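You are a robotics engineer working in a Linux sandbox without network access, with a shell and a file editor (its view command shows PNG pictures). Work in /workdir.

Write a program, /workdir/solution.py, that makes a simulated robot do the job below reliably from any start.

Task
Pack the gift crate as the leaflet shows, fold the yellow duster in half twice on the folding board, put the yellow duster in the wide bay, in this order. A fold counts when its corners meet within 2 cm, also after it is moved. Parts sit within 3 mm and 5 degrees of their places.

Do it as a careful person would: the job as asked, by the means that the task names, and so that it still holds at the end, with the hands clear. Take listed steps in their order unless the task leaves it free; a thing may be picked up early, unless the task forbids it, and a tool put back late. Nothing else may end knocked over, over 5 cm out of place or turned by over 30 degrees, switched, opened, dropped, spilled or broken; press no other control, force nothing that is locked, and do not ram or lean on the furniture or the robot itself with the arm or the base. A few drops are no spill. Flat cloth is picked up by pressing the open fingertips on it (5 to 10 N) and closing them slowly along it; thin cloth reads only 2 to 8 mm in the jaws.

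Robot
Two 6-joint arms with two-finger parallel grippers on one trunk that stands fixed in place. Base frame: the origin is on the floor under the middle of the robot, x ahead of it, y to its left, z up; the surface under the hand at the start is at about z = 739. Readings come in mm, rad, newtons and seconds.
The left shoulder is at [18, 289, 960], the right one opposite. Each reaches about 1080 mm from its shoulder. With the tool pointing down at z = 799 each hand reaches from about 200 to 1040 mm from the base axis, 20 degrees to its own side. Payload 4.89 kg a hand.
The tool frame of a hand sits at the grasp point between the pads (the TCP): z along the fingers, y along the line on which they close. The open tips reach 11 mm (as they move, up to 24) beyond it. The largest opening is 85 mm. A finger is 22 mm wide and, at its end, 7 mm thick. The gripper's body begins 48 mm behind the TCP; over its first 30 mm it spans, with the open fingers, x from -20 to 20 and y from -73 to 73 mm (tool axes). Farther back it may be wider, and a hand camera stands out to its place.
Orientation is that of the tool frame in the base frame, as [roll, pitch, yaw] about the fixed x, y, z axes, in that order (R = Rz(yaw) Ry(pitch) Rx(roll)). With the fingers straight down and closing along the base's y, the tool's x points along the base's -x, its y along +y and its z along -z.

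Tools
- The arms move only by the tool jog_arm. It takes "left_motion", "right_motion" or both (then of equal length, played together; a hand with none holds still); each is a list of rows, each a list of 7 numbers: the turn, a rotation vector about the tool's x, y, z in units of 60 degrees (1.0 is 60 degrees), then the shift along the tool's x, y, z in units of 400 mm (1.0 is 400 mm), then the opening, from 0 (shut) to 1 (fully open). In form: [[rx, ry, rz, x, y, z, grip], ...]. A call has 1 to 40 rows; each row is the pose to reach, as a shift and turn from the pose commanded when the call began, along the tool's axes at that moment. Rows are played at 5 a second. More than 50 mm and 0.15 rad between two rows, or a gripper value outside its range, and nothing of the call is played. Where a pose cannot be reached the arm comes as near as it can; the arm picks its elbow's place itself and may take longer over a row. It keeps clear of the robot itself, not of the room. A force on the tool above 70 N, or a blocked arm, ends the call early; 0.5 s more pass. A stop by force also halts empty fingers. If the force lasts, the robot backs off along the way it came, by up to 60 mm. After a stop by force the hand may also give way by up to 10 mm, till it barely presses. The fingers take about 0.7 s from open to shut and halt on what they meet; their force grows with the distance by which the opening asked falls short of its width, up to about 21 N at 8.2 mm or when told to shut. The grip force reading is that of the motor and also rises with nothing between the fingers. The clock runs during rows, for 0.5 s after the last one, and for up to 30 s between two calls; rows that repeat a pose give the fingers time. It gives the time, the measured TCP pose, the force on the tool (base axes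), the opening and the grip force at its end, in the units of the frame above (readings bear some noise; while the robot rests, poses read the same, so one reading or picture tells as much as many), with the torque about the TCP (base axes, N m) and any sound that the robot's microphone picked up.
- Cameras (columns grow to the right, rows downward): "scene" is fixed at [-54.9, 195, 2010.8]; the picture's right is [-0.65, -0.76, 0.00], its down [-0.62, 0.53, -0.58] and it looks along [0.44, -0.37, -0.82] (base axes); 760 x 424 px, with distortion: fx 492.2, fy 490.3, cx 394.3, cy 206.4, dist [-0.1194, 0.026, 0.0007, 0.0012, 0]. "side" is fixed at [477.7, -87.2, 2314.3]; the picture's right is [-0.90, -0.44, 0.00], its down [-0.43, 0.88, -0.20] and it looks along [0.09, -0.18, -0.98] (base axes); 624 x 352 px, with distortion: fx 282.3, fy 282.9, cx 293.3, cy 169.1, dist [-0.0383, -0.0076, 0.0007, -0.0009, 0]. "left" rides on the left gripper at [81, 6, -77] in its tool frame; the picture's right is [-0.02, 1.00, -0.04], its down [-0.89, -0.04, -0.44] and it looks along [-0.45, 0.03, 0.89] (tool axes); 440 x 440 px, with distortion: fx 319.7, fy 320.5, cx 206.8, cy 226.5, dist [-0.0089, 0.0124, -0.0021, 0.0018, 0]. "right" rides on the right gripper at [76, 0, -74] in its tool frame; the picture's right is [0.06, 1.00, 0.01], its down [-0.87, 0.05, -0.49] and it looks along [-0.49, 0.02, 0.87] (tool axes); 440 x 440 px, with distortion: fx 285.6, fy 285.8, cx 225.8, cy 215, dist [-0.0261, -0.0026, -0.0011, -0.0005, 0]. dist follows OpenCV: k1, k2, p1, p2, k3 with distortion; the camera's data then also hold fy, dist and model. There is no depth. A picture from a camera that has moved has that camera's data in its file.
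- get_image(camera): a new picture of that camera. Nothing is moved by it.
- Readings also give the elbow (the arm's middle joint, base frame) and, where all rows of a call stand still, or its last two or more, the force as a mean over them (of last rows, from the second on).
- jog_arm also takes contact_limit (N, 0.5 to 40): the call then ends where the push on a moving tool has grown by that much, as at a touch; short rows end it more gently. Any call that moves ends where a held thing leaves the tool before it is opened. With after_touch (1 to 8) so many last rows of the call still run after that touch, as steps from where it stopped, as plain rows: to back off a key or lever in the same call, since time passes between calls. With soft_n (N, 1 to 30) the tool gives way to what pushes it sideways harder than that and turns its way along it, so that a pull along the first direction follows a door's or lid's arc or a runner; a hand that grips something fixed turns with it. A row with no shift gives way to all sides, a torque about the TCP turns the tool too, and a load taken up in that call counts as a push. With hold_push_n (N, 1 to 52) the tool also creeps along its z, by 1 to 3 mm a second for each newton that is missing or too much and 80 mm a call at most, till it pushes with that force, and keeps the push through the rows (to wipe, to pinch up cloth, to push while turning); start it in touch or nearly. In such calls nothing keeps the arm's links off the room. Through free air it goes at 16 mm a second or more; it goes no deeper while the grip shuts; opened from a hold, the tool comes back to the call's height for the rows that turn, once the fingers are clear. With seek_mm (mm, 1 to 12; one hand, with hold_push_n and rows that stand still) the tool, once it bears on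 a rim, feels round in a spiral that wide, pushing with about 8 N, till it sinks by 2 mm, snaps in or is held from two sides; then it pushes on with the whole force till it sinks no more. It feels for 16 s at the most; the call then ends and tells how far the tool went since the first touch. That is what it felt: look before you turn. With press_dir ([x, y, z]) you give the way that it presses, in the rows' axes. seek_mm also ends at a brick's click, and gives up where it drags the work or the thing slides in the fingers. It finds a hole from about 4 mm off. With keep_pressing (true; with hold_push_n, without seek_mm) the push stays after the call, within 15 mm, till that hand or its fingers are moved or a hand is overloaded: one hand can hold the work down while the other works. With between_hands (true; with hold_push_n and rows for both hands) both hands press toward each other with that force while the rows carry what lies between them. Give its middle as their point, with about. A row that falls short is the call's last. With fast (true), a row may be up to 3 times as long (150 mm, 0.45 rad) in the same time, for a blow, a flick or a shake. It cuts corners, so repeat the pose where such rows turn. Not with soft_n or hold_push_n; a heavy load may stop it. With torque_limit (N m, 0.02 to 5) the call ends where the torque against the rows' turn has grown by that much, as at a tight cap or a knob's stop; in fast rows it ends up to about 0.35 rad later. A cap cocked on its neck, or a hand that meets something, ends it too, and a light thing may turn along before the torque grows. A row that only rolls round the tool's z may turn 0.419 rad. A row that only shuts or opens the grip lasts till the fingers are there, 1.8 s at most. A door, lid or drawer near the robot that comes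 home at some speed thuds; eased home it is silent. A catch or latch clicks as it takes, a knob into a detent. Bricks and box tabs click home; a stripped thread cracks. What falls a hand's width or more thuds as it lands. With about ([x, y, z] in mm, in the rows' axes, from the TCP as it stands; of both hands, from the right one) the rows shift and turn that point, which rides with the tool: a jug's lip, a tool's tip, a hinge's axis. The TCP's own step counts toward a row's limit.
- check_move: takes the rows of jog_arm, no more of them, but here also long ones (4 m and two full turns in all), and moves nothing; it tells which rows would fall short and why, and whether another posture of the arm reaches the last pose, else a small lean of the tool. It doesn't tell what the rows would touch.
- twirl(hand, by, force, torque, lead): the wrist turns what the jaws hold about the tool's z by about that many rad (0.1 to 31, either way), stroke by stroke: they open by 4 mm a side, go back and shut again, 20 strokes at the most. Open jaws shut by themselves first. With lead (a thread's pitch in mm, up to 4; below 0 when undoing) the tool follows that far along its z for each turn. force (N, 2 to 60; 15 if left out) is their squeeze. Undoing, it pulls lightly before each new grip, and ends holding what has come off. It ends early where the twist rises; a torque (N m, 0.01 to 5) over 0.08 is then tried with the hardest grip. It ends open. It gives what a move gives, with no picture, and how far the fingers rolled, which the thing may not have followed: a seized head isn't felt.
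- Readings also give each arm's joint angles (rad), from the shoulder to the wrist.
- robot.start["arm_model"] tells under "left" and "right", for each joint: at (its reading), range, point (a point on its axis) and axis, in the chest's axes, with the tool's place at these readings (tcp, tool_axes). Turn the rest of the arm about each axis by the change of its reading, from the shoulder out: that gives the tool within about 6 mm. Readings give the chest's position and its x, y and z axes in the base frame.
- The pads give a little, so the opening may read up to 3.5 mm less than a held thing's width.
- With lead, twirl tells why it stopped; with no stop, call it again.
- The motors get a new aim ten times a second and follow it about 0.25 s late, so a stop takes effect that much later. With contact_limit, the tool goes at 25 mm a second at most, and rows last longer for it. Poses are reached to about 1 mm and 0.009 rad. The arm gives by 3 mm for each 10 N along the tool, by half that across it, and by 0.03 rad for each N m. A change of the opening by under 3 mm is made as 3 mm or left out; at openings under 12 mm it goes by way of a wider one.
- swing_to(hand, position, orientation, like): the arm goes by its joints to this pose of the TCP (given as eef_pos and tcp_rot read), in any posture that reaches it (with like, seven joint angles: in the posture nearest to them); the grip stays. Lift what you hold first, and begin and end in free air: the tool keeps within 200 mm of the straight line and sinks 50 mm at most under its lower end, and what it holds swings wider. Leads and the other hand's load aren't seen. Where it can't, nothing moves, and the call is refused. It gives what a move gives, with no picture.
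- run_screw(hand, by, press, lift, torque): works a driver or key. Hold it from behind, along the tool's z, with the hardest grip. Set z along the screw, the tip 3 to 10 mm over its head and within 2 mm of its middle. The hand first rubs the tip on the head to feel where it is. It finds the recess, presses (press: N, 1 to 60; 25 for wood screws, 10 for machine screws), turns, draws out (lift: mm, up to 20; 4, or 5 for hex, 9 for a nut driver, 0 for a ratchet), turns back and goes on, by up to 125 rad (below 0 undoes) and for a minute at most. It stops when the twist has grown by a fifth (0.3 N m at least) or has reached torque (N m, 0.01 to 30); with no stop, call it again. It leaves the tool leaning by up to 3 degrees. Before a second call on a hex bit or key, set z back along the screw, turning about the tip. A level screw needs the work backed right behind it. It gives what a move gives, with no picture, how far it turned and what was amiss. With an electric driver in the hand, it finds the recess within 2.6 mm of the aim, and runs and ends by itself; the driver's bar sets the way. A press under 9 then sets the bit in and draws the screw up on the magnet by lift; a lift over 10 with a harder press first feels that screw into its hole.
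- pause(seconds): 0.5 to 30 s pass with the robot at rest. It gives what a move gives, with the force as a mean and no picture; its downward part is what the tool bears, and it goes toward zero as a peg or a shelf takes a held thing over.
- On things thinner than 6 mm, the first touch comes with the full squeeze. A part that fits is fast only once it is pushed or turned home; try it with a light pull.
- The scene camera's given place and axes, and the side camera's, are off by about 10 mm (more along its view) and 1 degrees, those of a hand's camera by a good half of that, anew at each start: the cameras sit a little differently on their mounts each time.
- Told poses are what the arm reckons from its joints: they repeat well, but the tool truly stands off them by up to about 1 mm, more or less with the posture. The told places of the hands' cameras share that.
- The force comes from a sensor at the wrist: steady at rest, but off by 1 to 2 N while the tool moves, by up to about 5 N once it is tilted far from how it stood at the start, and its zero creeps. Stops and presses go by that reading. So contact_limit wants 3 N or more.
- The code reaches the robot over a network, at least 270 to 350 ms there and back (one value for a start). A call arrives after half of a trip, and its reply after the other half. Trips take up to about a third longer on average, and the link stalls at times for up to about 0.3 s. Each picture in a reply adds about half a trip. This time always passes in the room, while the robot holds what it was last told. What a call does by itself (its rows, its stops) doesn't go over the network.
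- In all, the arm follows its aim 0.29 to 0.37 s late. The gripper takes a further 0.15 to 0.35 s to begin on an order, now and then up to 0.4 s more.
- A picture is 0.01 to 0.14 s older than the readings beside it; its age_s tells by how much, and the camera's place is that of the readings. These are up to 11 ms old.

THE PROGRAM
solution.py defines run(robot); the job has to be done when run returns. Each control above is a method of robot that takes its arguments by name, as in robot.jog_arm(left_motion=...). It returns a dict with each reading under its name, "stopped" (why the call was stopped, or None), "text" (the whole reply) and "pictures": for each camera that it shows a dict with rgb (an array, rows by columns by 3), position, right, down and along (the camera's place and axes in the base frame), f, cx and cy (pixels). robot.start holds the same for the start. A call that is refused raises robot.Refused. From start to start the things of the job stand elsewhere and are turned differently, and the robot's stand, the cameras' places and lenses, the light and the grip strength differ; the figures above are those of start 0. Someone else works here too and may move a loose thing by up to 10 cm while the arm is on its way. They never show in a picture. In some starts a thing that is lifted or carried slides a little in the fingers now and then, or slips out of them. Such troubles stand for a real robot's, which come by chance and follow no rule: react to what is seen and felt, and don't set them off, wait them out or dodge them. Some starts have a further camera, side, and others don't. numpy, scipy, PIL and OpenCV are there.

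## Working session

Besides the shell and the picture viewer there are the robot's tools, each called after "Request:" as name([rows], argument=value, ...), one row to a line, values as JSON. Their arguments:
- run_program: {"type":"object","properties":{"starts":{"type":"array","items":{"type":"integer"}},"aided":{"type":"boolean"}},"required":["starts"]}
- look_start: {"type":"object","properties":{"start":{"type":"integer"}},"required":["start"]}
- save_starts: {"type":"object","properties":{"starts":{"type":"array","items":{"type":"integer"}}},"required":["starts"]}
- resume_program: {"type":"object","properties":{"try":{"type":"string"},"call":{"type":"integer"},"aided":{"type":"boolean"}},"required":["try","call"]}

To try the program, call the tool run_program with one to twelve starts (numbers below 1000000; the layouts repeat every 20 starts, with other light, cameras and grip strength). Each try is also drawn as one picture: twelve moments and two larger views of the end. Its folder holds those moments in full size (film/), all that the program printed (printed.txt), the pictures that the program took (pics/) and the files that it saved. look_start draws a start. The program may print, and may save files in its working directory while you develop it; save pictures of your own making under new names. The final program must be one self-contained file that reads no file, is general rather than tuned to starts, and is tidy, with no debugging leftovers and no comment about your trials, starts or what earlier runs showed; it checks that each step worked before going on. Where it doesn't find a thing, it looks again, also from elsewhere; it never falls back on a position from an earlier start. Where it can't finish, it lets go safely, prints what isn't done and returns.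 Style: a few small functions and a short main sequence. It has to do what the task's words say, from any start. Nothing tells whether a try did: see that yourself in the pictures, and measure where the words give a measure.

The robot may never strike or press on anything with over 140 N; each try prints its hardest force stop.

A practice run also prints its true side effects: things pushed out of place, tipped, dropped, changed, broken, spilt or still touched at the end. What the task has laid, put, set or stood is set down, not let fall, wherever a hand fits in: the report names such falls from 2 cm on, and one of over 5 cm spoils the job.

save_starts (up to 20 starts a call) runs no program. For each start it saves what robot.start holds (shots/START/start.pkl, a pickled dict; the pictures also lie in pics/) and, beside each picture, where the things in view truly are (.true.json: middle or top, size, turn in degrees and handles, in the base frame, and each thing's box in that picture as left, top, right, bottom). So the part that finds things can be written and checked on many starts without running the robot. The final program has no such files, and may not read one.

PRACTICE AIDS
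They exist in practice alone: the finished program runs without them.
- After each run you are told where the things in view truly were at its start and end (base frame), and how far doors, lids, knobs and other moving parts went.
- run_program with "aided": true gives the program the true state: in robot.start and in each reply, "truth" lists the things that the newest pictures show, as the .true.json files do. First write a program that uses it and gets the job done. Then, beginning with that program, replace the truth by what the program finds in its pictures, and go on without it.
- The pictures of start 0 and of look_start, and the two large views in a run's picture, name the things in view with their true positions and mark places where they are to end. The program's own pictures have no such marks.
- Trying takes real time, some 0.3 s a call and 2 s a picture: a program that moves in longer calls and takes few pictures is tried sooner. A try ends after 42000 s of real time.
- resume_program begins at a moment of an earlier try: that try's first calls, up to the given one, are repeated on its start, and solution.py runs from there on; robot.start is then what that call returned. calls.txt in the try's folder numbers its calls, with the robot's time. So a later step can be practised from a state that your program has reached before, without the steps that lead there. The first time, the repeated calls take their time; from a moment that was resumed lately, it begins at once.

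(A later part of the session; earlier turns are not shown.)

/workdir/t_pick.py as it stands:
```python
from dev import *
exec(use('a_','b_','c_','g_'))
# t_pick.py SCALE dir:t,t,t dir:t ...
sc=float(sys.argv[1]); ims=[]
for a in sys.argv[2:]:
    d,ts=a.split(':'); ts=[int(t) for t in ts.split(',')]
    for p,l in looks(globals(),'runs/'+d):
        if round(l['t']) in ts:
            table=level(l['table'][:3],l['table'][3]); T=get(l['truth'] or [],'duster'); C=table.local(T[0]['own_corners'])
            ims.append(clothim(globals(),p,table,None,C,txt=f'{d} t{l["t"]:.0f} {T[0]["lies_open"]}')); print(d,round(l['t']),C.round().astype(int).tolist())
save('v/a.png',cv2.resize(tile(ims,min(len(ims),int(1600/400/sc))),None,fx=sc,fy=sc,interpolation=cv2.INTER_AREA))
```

View /workdir/v/a.png

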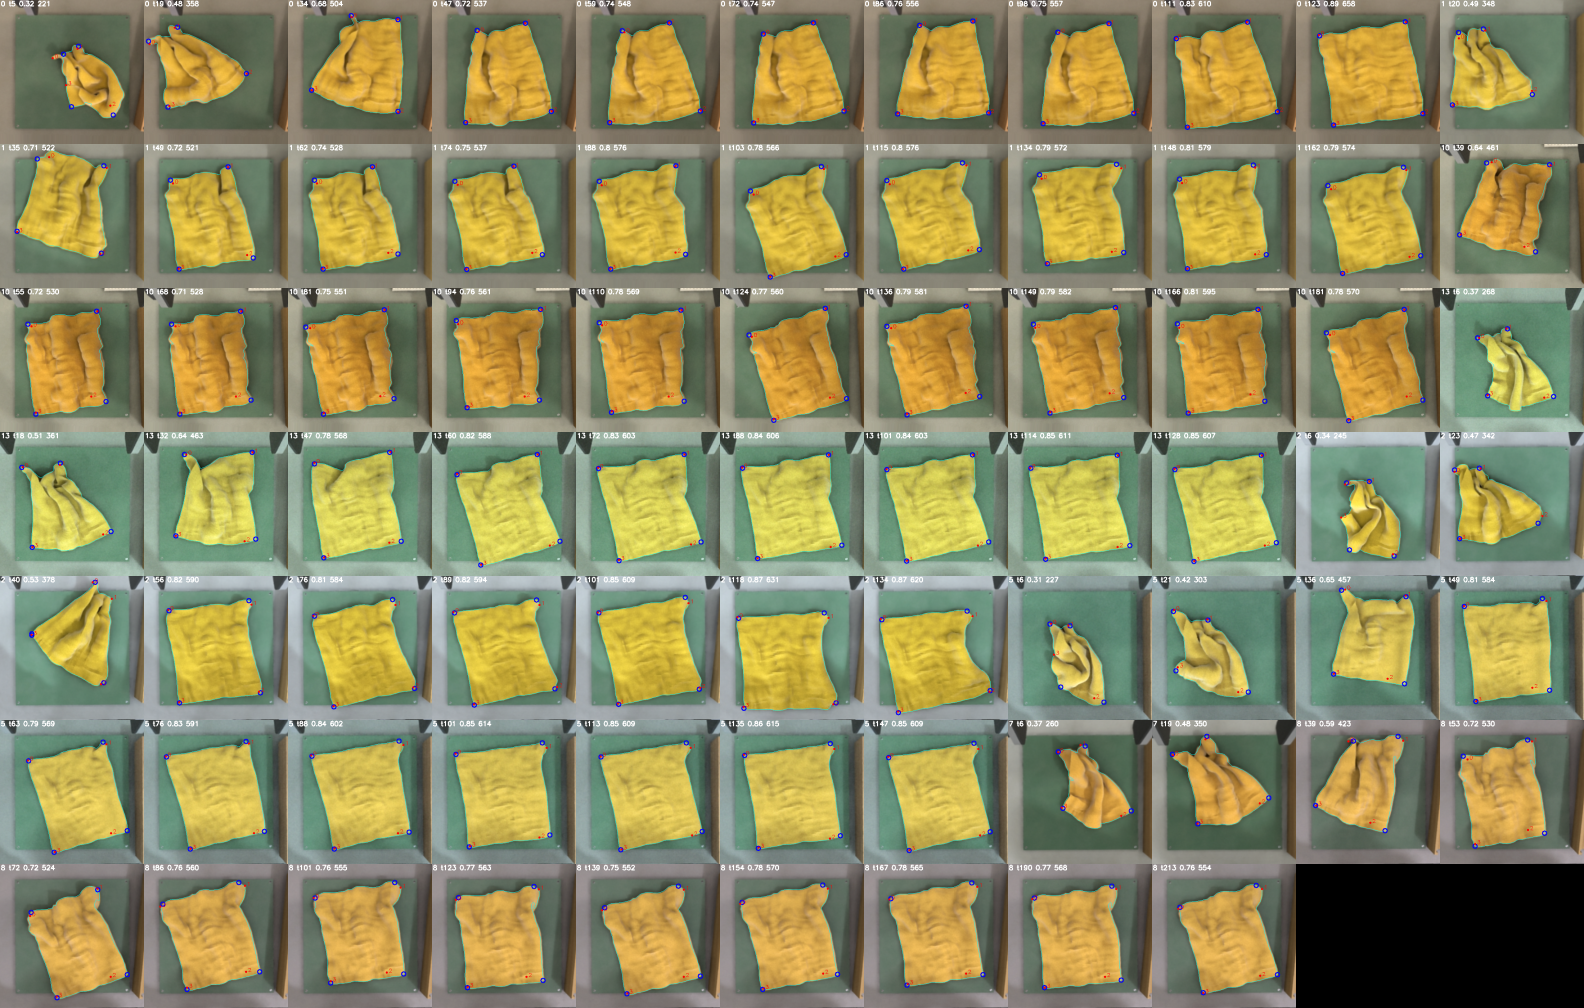

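```bash
cd /workdir && grep -A1 -h -E "!!" runs/028_start{2,5,8,10,1}/notes.txt | cut -c1-200; grep -h drag runs/028*/notes.txt | grep -v '!!' | python3 -c "
import sys,re
for l in sys.stdin:
    v=[float(x) for x in re.findall(r'-?\d+\.?\d*',l)]
    if not 2.5<v[-1]<11: print(l.strip())"; grep see runs/028_start13/notes.txt | tail -3; python3 t_pick.py 1 028_start0:98,123 028_start1:148 028_start10:166 028_start13:128 028_start2:101 028_start5:135 028_start8:190
```

```text
66 !! left stopped in row 1 (left hand): the force on the tool passed its limit at 80 N (the readings are from after the stop); the commanded pose is now the measured one [0.9  0.3  0.65] press drag
73 drag [-120. -117.] [-107. -144.] [-0.3  1.5  8.6]
--
142 !! right the arm fell short [   6.06 -167.17  101.85] move approach
142 >> right hand out of reach, approached as far as the arm can: row 11 (row 11: the arm would meet the other arm; short by 10.0 mm and 0.0 rad)
--
124 !! left stopped in row 3 (left hand): the force on the tool passed its limit at 85 N (the readings are from after the stop); the commanded pose is now the measured one [0.6  0.2  1.61] press drag
131 drag [-146.   72.] [-139.   92.] [-0.9 -7.3 12.2]
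--
32 !! left the arm fell short [-0.81 20.3  -0.3 ] move drag
32 >> left hand out of reach, approached as far as the arm can: row 15 (row 15: joint 3 at its end (1 is at the shoulder); short by 8.0 mm and 0.0 rad)
--
85 !! left the arm fell short [ 0.57 22.93  0.1 ] move drag
85 >> left hand out of reach, approached as far as the arm can: row 6 (row 6: joint 3 at its end (1 is at the shoulder); short by 10.0 mm and 0.0 rad)
--
121 !! left None [-6.21  4.35  7.95] press drag
122 !! left None [-5.01  2.85  7.75] press drag
130 drag [140. -69.] [ 132. -105.] [-1.6  2.4  4.7]
132 !! left the arm fell short [ -0.8  -0.4 -22.3] move drag
132 >> left hand out of reach, approached as far as the arm can: row 2 (row 2: joint 3 at its end (1 is at the shoulder); short by 20.0 mm and 0.0 rad)
146 drag [141. -80.] [ 131. -105.] [2.2 1.1 1.8]
60 drag [-114.  -97.] [-107. -143.] [-1.4  3.  12.2]
131 drag [-146.   72.] [-139.   92.] [-0.9 -7.3 12.2]
119 drag [-124.   76.] [-144.   95.] [0.7 1.4 1.9]
136 drag [-118. -101.] [-106. -143.] [-2.9  5.1 17.3]
101   see 0.84 [265. 249.] 0.91 11
114   see 0.85 [262. 251.] 0.93 8
128   see 0.85 [265. 251.] 0.91 11
028_start0 98 [[110, 58, 22], [134, -79, 5], [-113, -151, 12], [-142, 102, 6]]
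028_start0 123 [[102, 136, 5], [139, -105, 5], [-115, -153, 12], [-147, 94, 6]]
028_start1 148 [[91, 116, 6], [135, -86, 6], [-107, -87, 6], [-146, 101, 6]]
028_start10 166 [[90, 125, 6], [140, -96, 7], [-96, -74, 6], [-145, 98, 6]]
028_start13 128 [[97, 138, 6], [135, -105, 7], [-116, -114, 6], [-158, 83, 6]]
028_start2 101 [[99, 139, 6], [125, -113, 6], [-110, -145, 7], [-154, 84, 6]]
028_start5 135 [[104, 133, 6], [119, -118, 6], [-129, -105, 6], [-154, 92, 6]]
028_start8 190 [[102, 132, 6], [131, -101, 8], [-113, -70, 6], [-144, 98, 6]]
```

View /workdir/v/a.png

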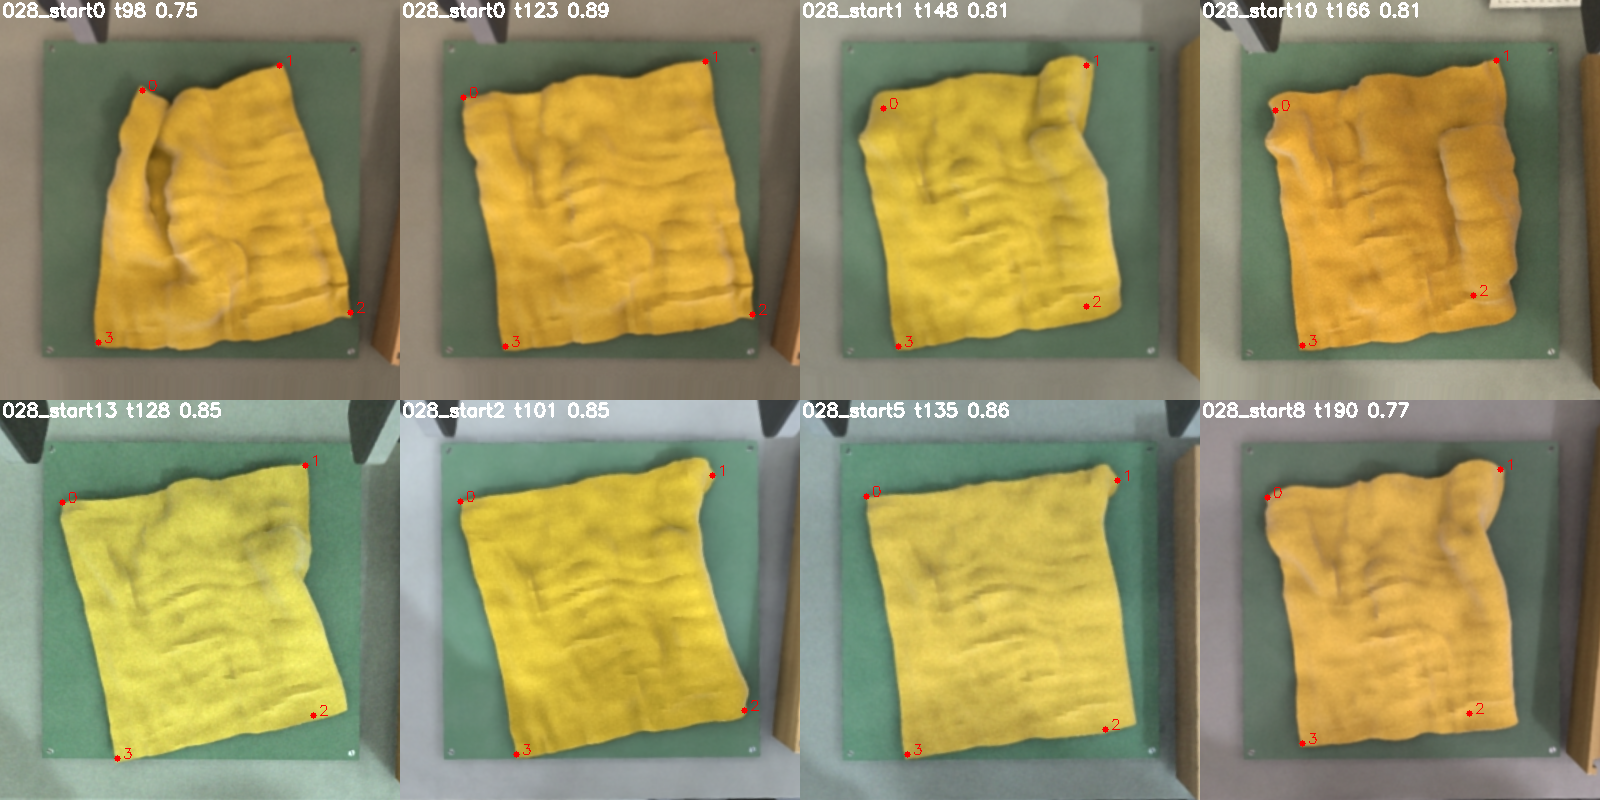

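```bash
cd /workdir && ls
```

```text
base.py
cal
debug.py
dev.py
ex1.py
ex10.py
ex2.py
ex3.py
ex4.py
ex5.py
ex6.py
ex7.py
ex8.py
ex9.py
exlib.py
last.sh
mont.py
old2_h_cloth.py
old_g.py
old_h_cloth.py
pics
runs
shots
solution.py
src
start0
summ.py
t_cal.py
t_cloth.py
t_heaps.py
t_m.py
t_pick.py
t_quick.py
t_snap.py
tools.py
v
```

```bash
cd /workdir && cat src/a_core.py src/e_bench.py
```

```text
"""Pack the gift crate by its leaflet, fold the yellow duster twice and lay it in the wide bay.

Lengths are in mm and angles in rad, in the robot's base frame unless a name says otherwise.
"""
import itertools

import cv2
import numpy as np
from scipy import ndimage
from scipy.optimize import least_squares
from scipy.spatial.transform import Rotation

UP = np.array([0.0, 0.0, 1.0])
DEG = np.pi / 180
FULL_OPENING = 85.0
SLOW, BRISK = 45.0, 80.0  # mm a row


class Failed(Exception):
    """A step could not be done."""


# ---------------------------------------------------------------- geometry

def unit(v):
    return v / np.maximum(np.linalg.norm(v, axis=-1, keepdims=True), 1e-9)


def wrap(angle, period=2 * np.pi):
    return (angle + period / 2) % period - period / 2


def heading(angle):
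    return np.array([np.cos(angle), np.sin(angle), 0.0])


def bearing(v):
    return np.arctan2(v[1], v[0])


def turn(vector):
    return cv2.Rodrigues(np.asarray(vector, float))[0]


def turn_vector(matrix):
    return Rotation.from_matrix(matrix).as_rotvec()


class Pose:
    """A frame: calling it takes points from its own axes into its parent's."""

    def __init__(self, p, R=None):
        self.p = np.array(p, float)
        self.R = np.eye(3) if R is None else R

    def __call__(self, points):
        return np.asarray(points, float) @ self.R.T + self.p

    def __matmul__(self, other):
        return Pose(self(other.p), self.R @ other.R)

    def __add__(self, shift):
        return Pose(self.p + shift, self.R)

    def local(self, points):
        return (np.asarray(points, float) - self.p) @ self.R

    def inverse(self):
        return Pose(-self.p @ self.R, self.R.T)

    @property
    def yaw(self):
        return bearing(self.R[:, 0])


def level(p, yaw=0.0):
    """An upright frame."""
    return Pose(p, turn(UP * yaw))


def tool(p, yaw=0.0, pitch=0.0):
    """Fingers down with the camera behind them as seen along yaw; pitch tips them forward."""
    return Pose(p, turn(UP * yaw) @ turn([0, -pitch, 0]) @ np.diag([-1.0, 1.0, -1.0]))


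def tip_reach(opening):
    """How far the fingertips stand beyond the TCP."""
    return np.interp(opening, [0, 17, 34, 51, 68, 85], [23.8, 23.8, 22.7, 20.4, 16.4, 10.5])


def lattice(xs, ys, zs):
    return np.array(list(itertools.product(xs, ys, zs)), float)


def sheet(xs, ys, z=0.0):
    """A level grid of points, indexed by x and then y."""
    return np.stack(np.meshgrid(xs, ys, [z], indexing="ij"), -1)[:, :, 0].astype(float)


def finger_blocks(opening):
    """The corners of convex blocks that make up the two fingers, in tool axes."""
    inner, tip = opening / 2, tip_reach(opening)
    levels = [(11, inner, inner + 7, tip), (11, inner, inner + 10, tip - 20), (11, inner, inner + 14, tip - 37),
              (19, inner, inner + 30, tip - 45), (20, 0, max(inner + 30, 62), -80)]
    return [np.vstack([lattice([-x, x], [side * y0, side * y1], [z]) for x, y0, y1, z in pair])
            for side in (1, -1) for pair in zip(levels, levels[1:])]


PALM = lattice([-32, 32], [-40, 40], [-80, -66])
CAMERA_AND_PLUG = np.vstack([lattice([60, 85, 112], [-25, 0, 25], [-105, -68]), lattice([-58], [-20, 20], [-72])])


def hand_points(opening):
    """Points all over the outside of the hand, in tool axes."""
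    blocks = finger_blocks(opening)
    return np.vstack(blocks + [(block[:4] + block[4:]) / 2 for block in blocks] + [PALM, CAMERA_AND_PLUG])


class Box:
    """An obstacle between two corners, given in a frame."""

    def __init__(self, frame, low, high):
        self.frame, self.low, self.high = frame, np.array(low, float), np.array(high, float)

    def distance(self, points):
        q = self.frame.local(points)
        outside = np.maximum(self.low - q, q - self.high)
        return np.linalg.norm(np.maximum(outside, 0), axis=-1) + np.minimum(outside.max(-1), 0)

    def hides(self, points, eye):
        q = self.frame.local(points)
        ray = self.frame.local(eye) - q + 1e-9
        a, b = (self.low + 0.3 - q) / ray, (self.high - 0.3 - q) / ray
        return np.maximum(np.minimum(a, b).max(-1), 0) < np.minimum(np.maximum(a, b).min(-1), 1)


# ---------------------------------------------------------------- cameras

class Picture:
    """A picture and its camera. The owner's mount_error corrects the camera's told place."""

    def __init__(self, data, owner=None):
        self.rgb = np.ascontiguousarray(data["rgb"], np.uint8)
        u, _, vt = np.linalg.svd(np.array([data["right"], data["down"], data["along"]], float).T)
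        self.told = Pose(data["position"], u @ vt)
        self.owner = owner
        self.focal = np.array([data["f"], data.get("fy", data["f"])], float)
        self.centre = np.array([data["cx"], data["cy"]], float)
        self.dist = np.array(data.get("dist", np.zeros(5)), float)
        self.tone = np.log(cv2.GaussianBlur(self.rgb.astype(np.float32), (0, 0), 0.6) + 12)
        self.clear = np.pad(np.ones(np.subtract(self.rgb.shape[:2], 6), np.float32), 3)
        for block in finger_blocks(owner.width) + [PALM] if owner else []:
            self.hide(owner.pose(block), margin=9)

    @property
    def pose(self):
        return self.told @ self.owner.mount_error if self.owner else self.told

    def pixels(self, points):
        q = self.pose.local(points)
        depth = np.maximum(q[..., 2], 1e-3)
        x, y = np.clip(q[..., 0] / depth, -1.4, 1.4), np.clip(q[..., 1] / depth, -1.4, 1.4)
        k1, k2, p1, p2, k3 = self.dist
        r = x * x + y * y
        gain = 1 + r * (k1 + r * (k2 + r * k3))
        bent = [x * gain + 2 * p1 * x * y + p2 * (r + 2 * x * x),
                y * gain + 2 * p2 * x * y + p1 * (r + 2 * y * y)]
        return np.stack(bent, -1) * self.focal + self.centre

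    def hide(self, corners, margin=3):
        """Leave out the part of the picture that a convex body covers."""
        hull = cv2.convexHull(self.pixels(corners).round().astype(np.int32))
        cv2.fillConvexPoly(self.clear, hull, 0)
        cv2.polylines(self.clear, [hull], True, 0, 2 * margin)

    def sights(self, pixels):
        """Lines of sight through pixels, in the camera's axes."""
        bent = (np.asarray(pixels, float).reshape(-1, 1, 2) - self.centre) / self.focal
        flat = cv2.undistortPoints(bent, np.eye(3), self.dist).reshape(-1, 2)
        return unit(np.column_stack([flat, np.ones(len(flat))]))

    def on_level(self, pixels, z):
        pose = self.pose
        rays = self.sights(pixels) @ pose.R.T
        return pose.p + rays * (z - pose.p[2]) / np.minimum(rays[:, 2:], -1e-3)

    def at(self, pixels):
        """Log colours at a grid of pixels, and which of them are in clear view."""
        pixels = pixels.astype(np.float32)
        return (cv2.remap(self.tone, pixels, None, cv2.INTER_LINEAR, borderMode=cv2.BORDER_REPLICATE),
                cv2.remap(self.clear, pixels, None, cv2.INTER_NEAREST) > 0)

    def sample(self, points):
        return self.at(self.pixels(points))


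# ---------------------------------------------------------------- arms

class Arm:
    UPPER, FORE, SIDESTEP, WRIST, HAND = 426.0, 392.0, 134.0, 100.0, 242.0

    def __init__(self, robot, name):
        self.robot, self.name = robot, name
        self.side = 1 if name == "left" else -1
        start = robot.start
        self.base = np.add(start["chest position"], start["arm_model"][name]["point"][0])
        self.rest = tool(self.base + [300, self.side * 60, 100])
        self.read(start)
        self.opening = min(self.width, FULL_OPENING)
        self.mount_error = Pose(np.zeros(3))
        self.grey = np.zeros(3)
        self.mount = self.pose.inverse() @ Picture(start["pictures"][name]).told

    def read(self, reply):
        key = self.name + "_"
        self.pose = Pose(reply[key + "eef_pos"], Rotation.from_euler("xyz", reply[key + "tcp_rot"]).as_matrix())
        self.width = reply[key + "width"]
        self.force = np.array(reply[key + "wrist_force"], float)
        self.reply = reply

    def look(self):
        return Picture(self.robot.get_image(camera=self.name)["pictures"][self.name], self)

    def posture(self, pose):
        """For a tool pose: the corners of the arm from the elbow on, its stretch and the hand's roll."""
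        wrist = pose([0, 0, -self.HAND])
        out = wrist - self.base
        swing = bearing(out) + self.side * np.arcsin(min(1.0, self.SIDESTEP / np.hypot(*out[:2])))
        left = heading(swing + np.pi / 2)
        ahead = unit(np.cross(pose.R[:, 2], left))
        knuckle = wrist - self.WRIST * ahead
        end = knuckle + self.side * self.SIDESTEP * left
        stretch = np.linalg.norm(end - self.base)
        along = (stretch ** 2 + self.UPPER ** 2 - self.FORE ** 2) / (2 * stretch)
        line = (end - self.base) / stretch
        elbow = self.base + along * line + np.sqrt(max(self.UPPER ** 2 - along ** 2, 0)) * np.cross(line, left)
        roll = np.arctan2(-ahead @ pose.R[:, 1], -ahead @ pose.R[:, 0])
        corners = [elbow, end, end + self.side * 15 * left, knuckle, knuckle - 15 * ahead, wrist,
                   pose([0, 0, -self.HAND - 15]), pose([0, 0, -115])]
        return np.array(corners), stretch, roll

    def reaches(self, pose, slack=0):
        _, stretch, roll = self.posture(pose)
        return 170 < stretch < 800 + 8 * slack and abs(roll) < 2.92 + 0.08 * slack

    def spheres(self, pose):
        """Centres of spheres of 45 mm radius that cover the arm from the elbow to the gripper's body."""
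        corners = self.posture(pose)[0]
        return np.concatenate([np.linspace(a, b, 2 + int(np.linalg.norm(b - a) / 35))
                               for a, b in zip(corners, corners[1:])])

    def coordinates(self, pose):
        """Place, lean and yaw, with the yaw counted the way the wrist can roll."""
        axis = np.cross(-UP, pose.R[:, 2])
        lean = unit(axis) * np.arctan2(np.linalg.norm(axis), -pose.R[2, 2])
        yaw = bearing(-(turn(-lean) @ pose.R)[:, 0])
        near = bearing(pose.p - self.base) + self.posture(pose)[2]
        return np.r_[pose.p, lean[:2], near + wrap(yaw - near)]

    def steps(self, start, goal, step):
        """How many rows the way takes, at so many mm a row."""
        way = self.coordinates(goal) - self.coordinates(start)
        swing = 0.13 if step <= SLOW else 0.3
        return max(1, int(np.ceil(max(np.linalg.norm(way[:3]) / step, np.linalg.norm(way[3:]) / swing))))

    def line(self, start, goal, count):
        way = np.linspace(self.coordinates(start), self.coordinates(goal), count + 1)[1:]
        return [Pose(c[:3], turn([c[3], c[4], 0]) @ tool(c[:3], c[5]).R) for c in way]

    def rows(self, poses, openings):
        steps = [self.pose.inverse() @ pose for pose in poses]
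        return [[*map(float, turn_vector(s.R) / (60 * DEG)), *map(float, s.p / 400), float(w / FULL_OPENING)]
                for s, w in zip(steps, openings)]

    def play(self, poses, opening=None, **options):
        return play({self: poses}, opening, **options)

    def move(self, *goals, **options):
        return move({self: goals}, **options)

    def viewpoint(self, target, distance, yaw, slant):
        """The tool pose that shows the target clear of the fingers, seen at a slant from the vertical."""
        sight = self.mount.R @ unit(np.array([0, -0.18, 1]))
        pose = tool(target, yaw, slant - np.arctan2(-sight[0], sight[2]))
        return pose + -pose.R @ (self.mount.p + distance * sight)


def play(paths, opening=None, **options):
    """Run one arm or both through their poses. Returns why they stopped early, or None."""
    total, done = len(next(iter(paths.values()))), 0
    openings = {arm: np.broadcast_to(arm.opening if opening is None else opening, total) for arm in paths}
    while done < total:
        end = done + 1
        while end < min(total, done + 40) and all(np.trace(arm.pose.R.T @ paths[arm][end].R) > -0.6 for arm in paths):
            end += 1
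        rows = {arm.name + "_motion": arm.rows(paths[arm][done:end], openings[arm][done:end]) for arm in paths}
        reply = next(iter(paths)).robot.jog_arm(**rows, **options)
        for arm, poses in paths.items():
            arm.read(reply)
            arm.opening = openings[arm][end - 1]
        if reply["stopped"]:
            return reply["stopped"]
        if any(np.linalg.norm(arm.pose.p - poses[end - 1].p) > 12 for arm, poses in paths.items()):
            return "the arm fell short"
        done = end
    return None


def move(goals, opening=None, step=SLOW, **options):
    """Move one arm or both, in step, along straight lines through their goals."""
    paths = {arm: [arm.pose] for arm in goals}
    for stage in zip(*goals.values()):
        count = max(arm.steps(paths[arm][-1], goal, step) for arm, goal in zip(goals, stage))
        for arm, goal in zip(goals, stage):
            paths[arm] += arm.line(paths[arm][-1], goal, count)
    if step > SLOW:
        options["fast"] = True
    return play({arm: poses[1:] for arm, poses in paths.items()}, opening, **options)


# ---------------------------------------------------------------- getting about

CRATE_AREA, RACK_AREA, GOODS_AREA = [30, -285, 25], [104, -509, 35], [-90, -530, 35]  # where to look, in table axes


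class Bench:
    """The two arms, and what is known about the table and the things on it."""

    def __init__(self, robot):
        self.robot = robot
        self.arms = self.left, self.right = Arm(robot, "left"), Arm(robot, "right")
        self.table = self.crate = None
        self.parts = []

    def other(self, arm):
        return self.right if arm is self.left else self.left

    def furniture(self):
        """The shelf beside the table, the wall behind it and the room that the leaflet may take."""
        return [Box(self.table, [65, -1500, -700], [600, -688, 1200]),
                Box(self.table, [490, -1500, -700], [900, 1500, 1200]),
                Box(self.table @ Pose([215, -285, 0], turn([0, 0.62, 0])), [0, -260, 0], [200, 260, 345])]

    def room(self, arm, pose):
        """How far the arm stays from the furniture."""
        spheres, hand = arm.spheres(pose), pose(hand_points(60))
        return min(min(box.distance(spheres).min() - 45, box.distance(hand).min() + 15) for box in self.furniture())

    def aloft(self, pose, height):
        """The pose, raised if need be till all of the hand is this high over the table."""
        return pose + UP * max(0, self.table.p[2] + height - pose(hand_points(0))[:, 2].min())

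    def route(self, arm, start, goal, height):
        """Stops on a way over the things on the table that keeps off the furniture, or None."""
        up, over = (within_reach(arm, self.aloft(pose, height)) for pose in (start, goal))
        front = self.table([-130, -330, height + 70])
        for detour in ([], [Pose(front, up.R)], [Pose(front, over.R)], [Pose(front, up.R), Pose(front, over.R)]):
            stops = [start, up, *detour, over, goal]
            poses = [pose for a, b in zip(stops, stops[1:]) for pose in arm.line(a, b, arm.steps(a, b, BRISK))]
            least = min(20, self.room(arm, start) - 2)
            if all(arm.reaches(pose, slack=1) and self.room(arm, pose) > least for pose in poses):
                return poses
        return None

    def travel(self, arm, goal, opening=None, height=115, step=BRISK):
        """Go to a pose in free air; the other arm makes way. Returns why the arm stopped early, or None."""
        poses = self.route(arm, arm.pose, goal, height)
        if poses is None:
            raise Failed(f"the {arm.name} arm has no free way")
        if self.crowded(arm, poses):
            self.park(self.other(arm))
        return arm.move(*poses, opening=opening, step=step + 0.01 * (step > SLOW))

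    def crowded(self, arm, poses):
        other = self.other(arm)
        theirs = np.vstack([other.spheres(other.pose), other.pose.p])
        ours = np.vstack([np.vstack([arm.spheres(pose), pose.p]) for pose in poses])
        return np.linalg.norm(ours[:, None] - theirs, axis=-1).min() < 200 and not self.parked(other)

    def parked(self, arm):
        return np.linalg.norm(arm.pose.p - arm.rest.p) < 20

    def park(self, arm):
        if not self.parked(arm):
            arm.move(*(self.route(arm, arm.pose, arm.rest, 130) or [self.aloft(arm.pose, 130)]), step=BRISK + 0.01)

    def view(self, arm, target, distance, yaw, slant):
        """A picture of a place given in table axes, from near the direction asked for, or None."""
        for more in (0, 8, 16, 24):
            pose = arm.viewpoint(self.table(target), distance, self.table.yaw + yaw * DEG, (slant + more) * DEG)
            pose = self.aloft(pose, 105)
            if arm.reaches(pose) and self.room(arm, pose) > 35 and self.route(arm, arm.pose, pose, 105):
                self.travel(arm, pose, FULL_OPENING, 105)
                return arm.look()
        return None

    def views(self, arm, target, directions):
        pictures = [self.view(arm, target, *direction) for direction in directions]
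        return [picture for picture in pictures if picture]


def find_table(bench):
    """Place the table by its folding board, seen from above; look further round if it isn't under the left hand."""
    arm, rough_z = bench.left, 740
    pictures = [Picture(bench.robot.start["pictures"]["left"], arm)]
    places = [[550, 300, rough_z], [550, 500, rough_z], [650, 150, rough_z], [450, 350, rough_z]]
    for place in places:
        table, clearness = spot_board(pictures, rough_z)
        poses = [arm.viewpoint(table.p if clearness > 0.3 else place, 420, 0, slant * DEG) for slant in (0, 10, 20, 30)]
        pose = next(filter(arm.reaches, poses), poses[-1])
        if bench.crowded(arm, [pose]):
            bench.right.move(bench.right.pose + [350 - bench.right.pose.p[0], 0, 0])
        arm.move(pose, step=BRISK)
        pictures.append(arm.look())
        table, clearness = spot_board(pictures[-1:], rough_z)
        if clearness > 0.55:
            bench.table = fit_board(pictures, table)[0]
            return pictures
    raise Failed("the folding board is not to be seen")


def circle_crate(bench, arm):
    """Pictures of the crate's part of the table from all round."""
    ahead = (bearing(bench.table(CRATE_AREA) - arm.base) - bench.table.yaw) / DEG
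    return bench.views(arm, CRATE_AREA, [(330, ahead - 100, 10), (300, ahead - 60, 38), (400, ahead - 20, 5),
                                         (330, ahead + 20, 40), (280, ahead + 60, 30), (330, ahead + 100, 10),
                                         (380, 0, 0)])
```

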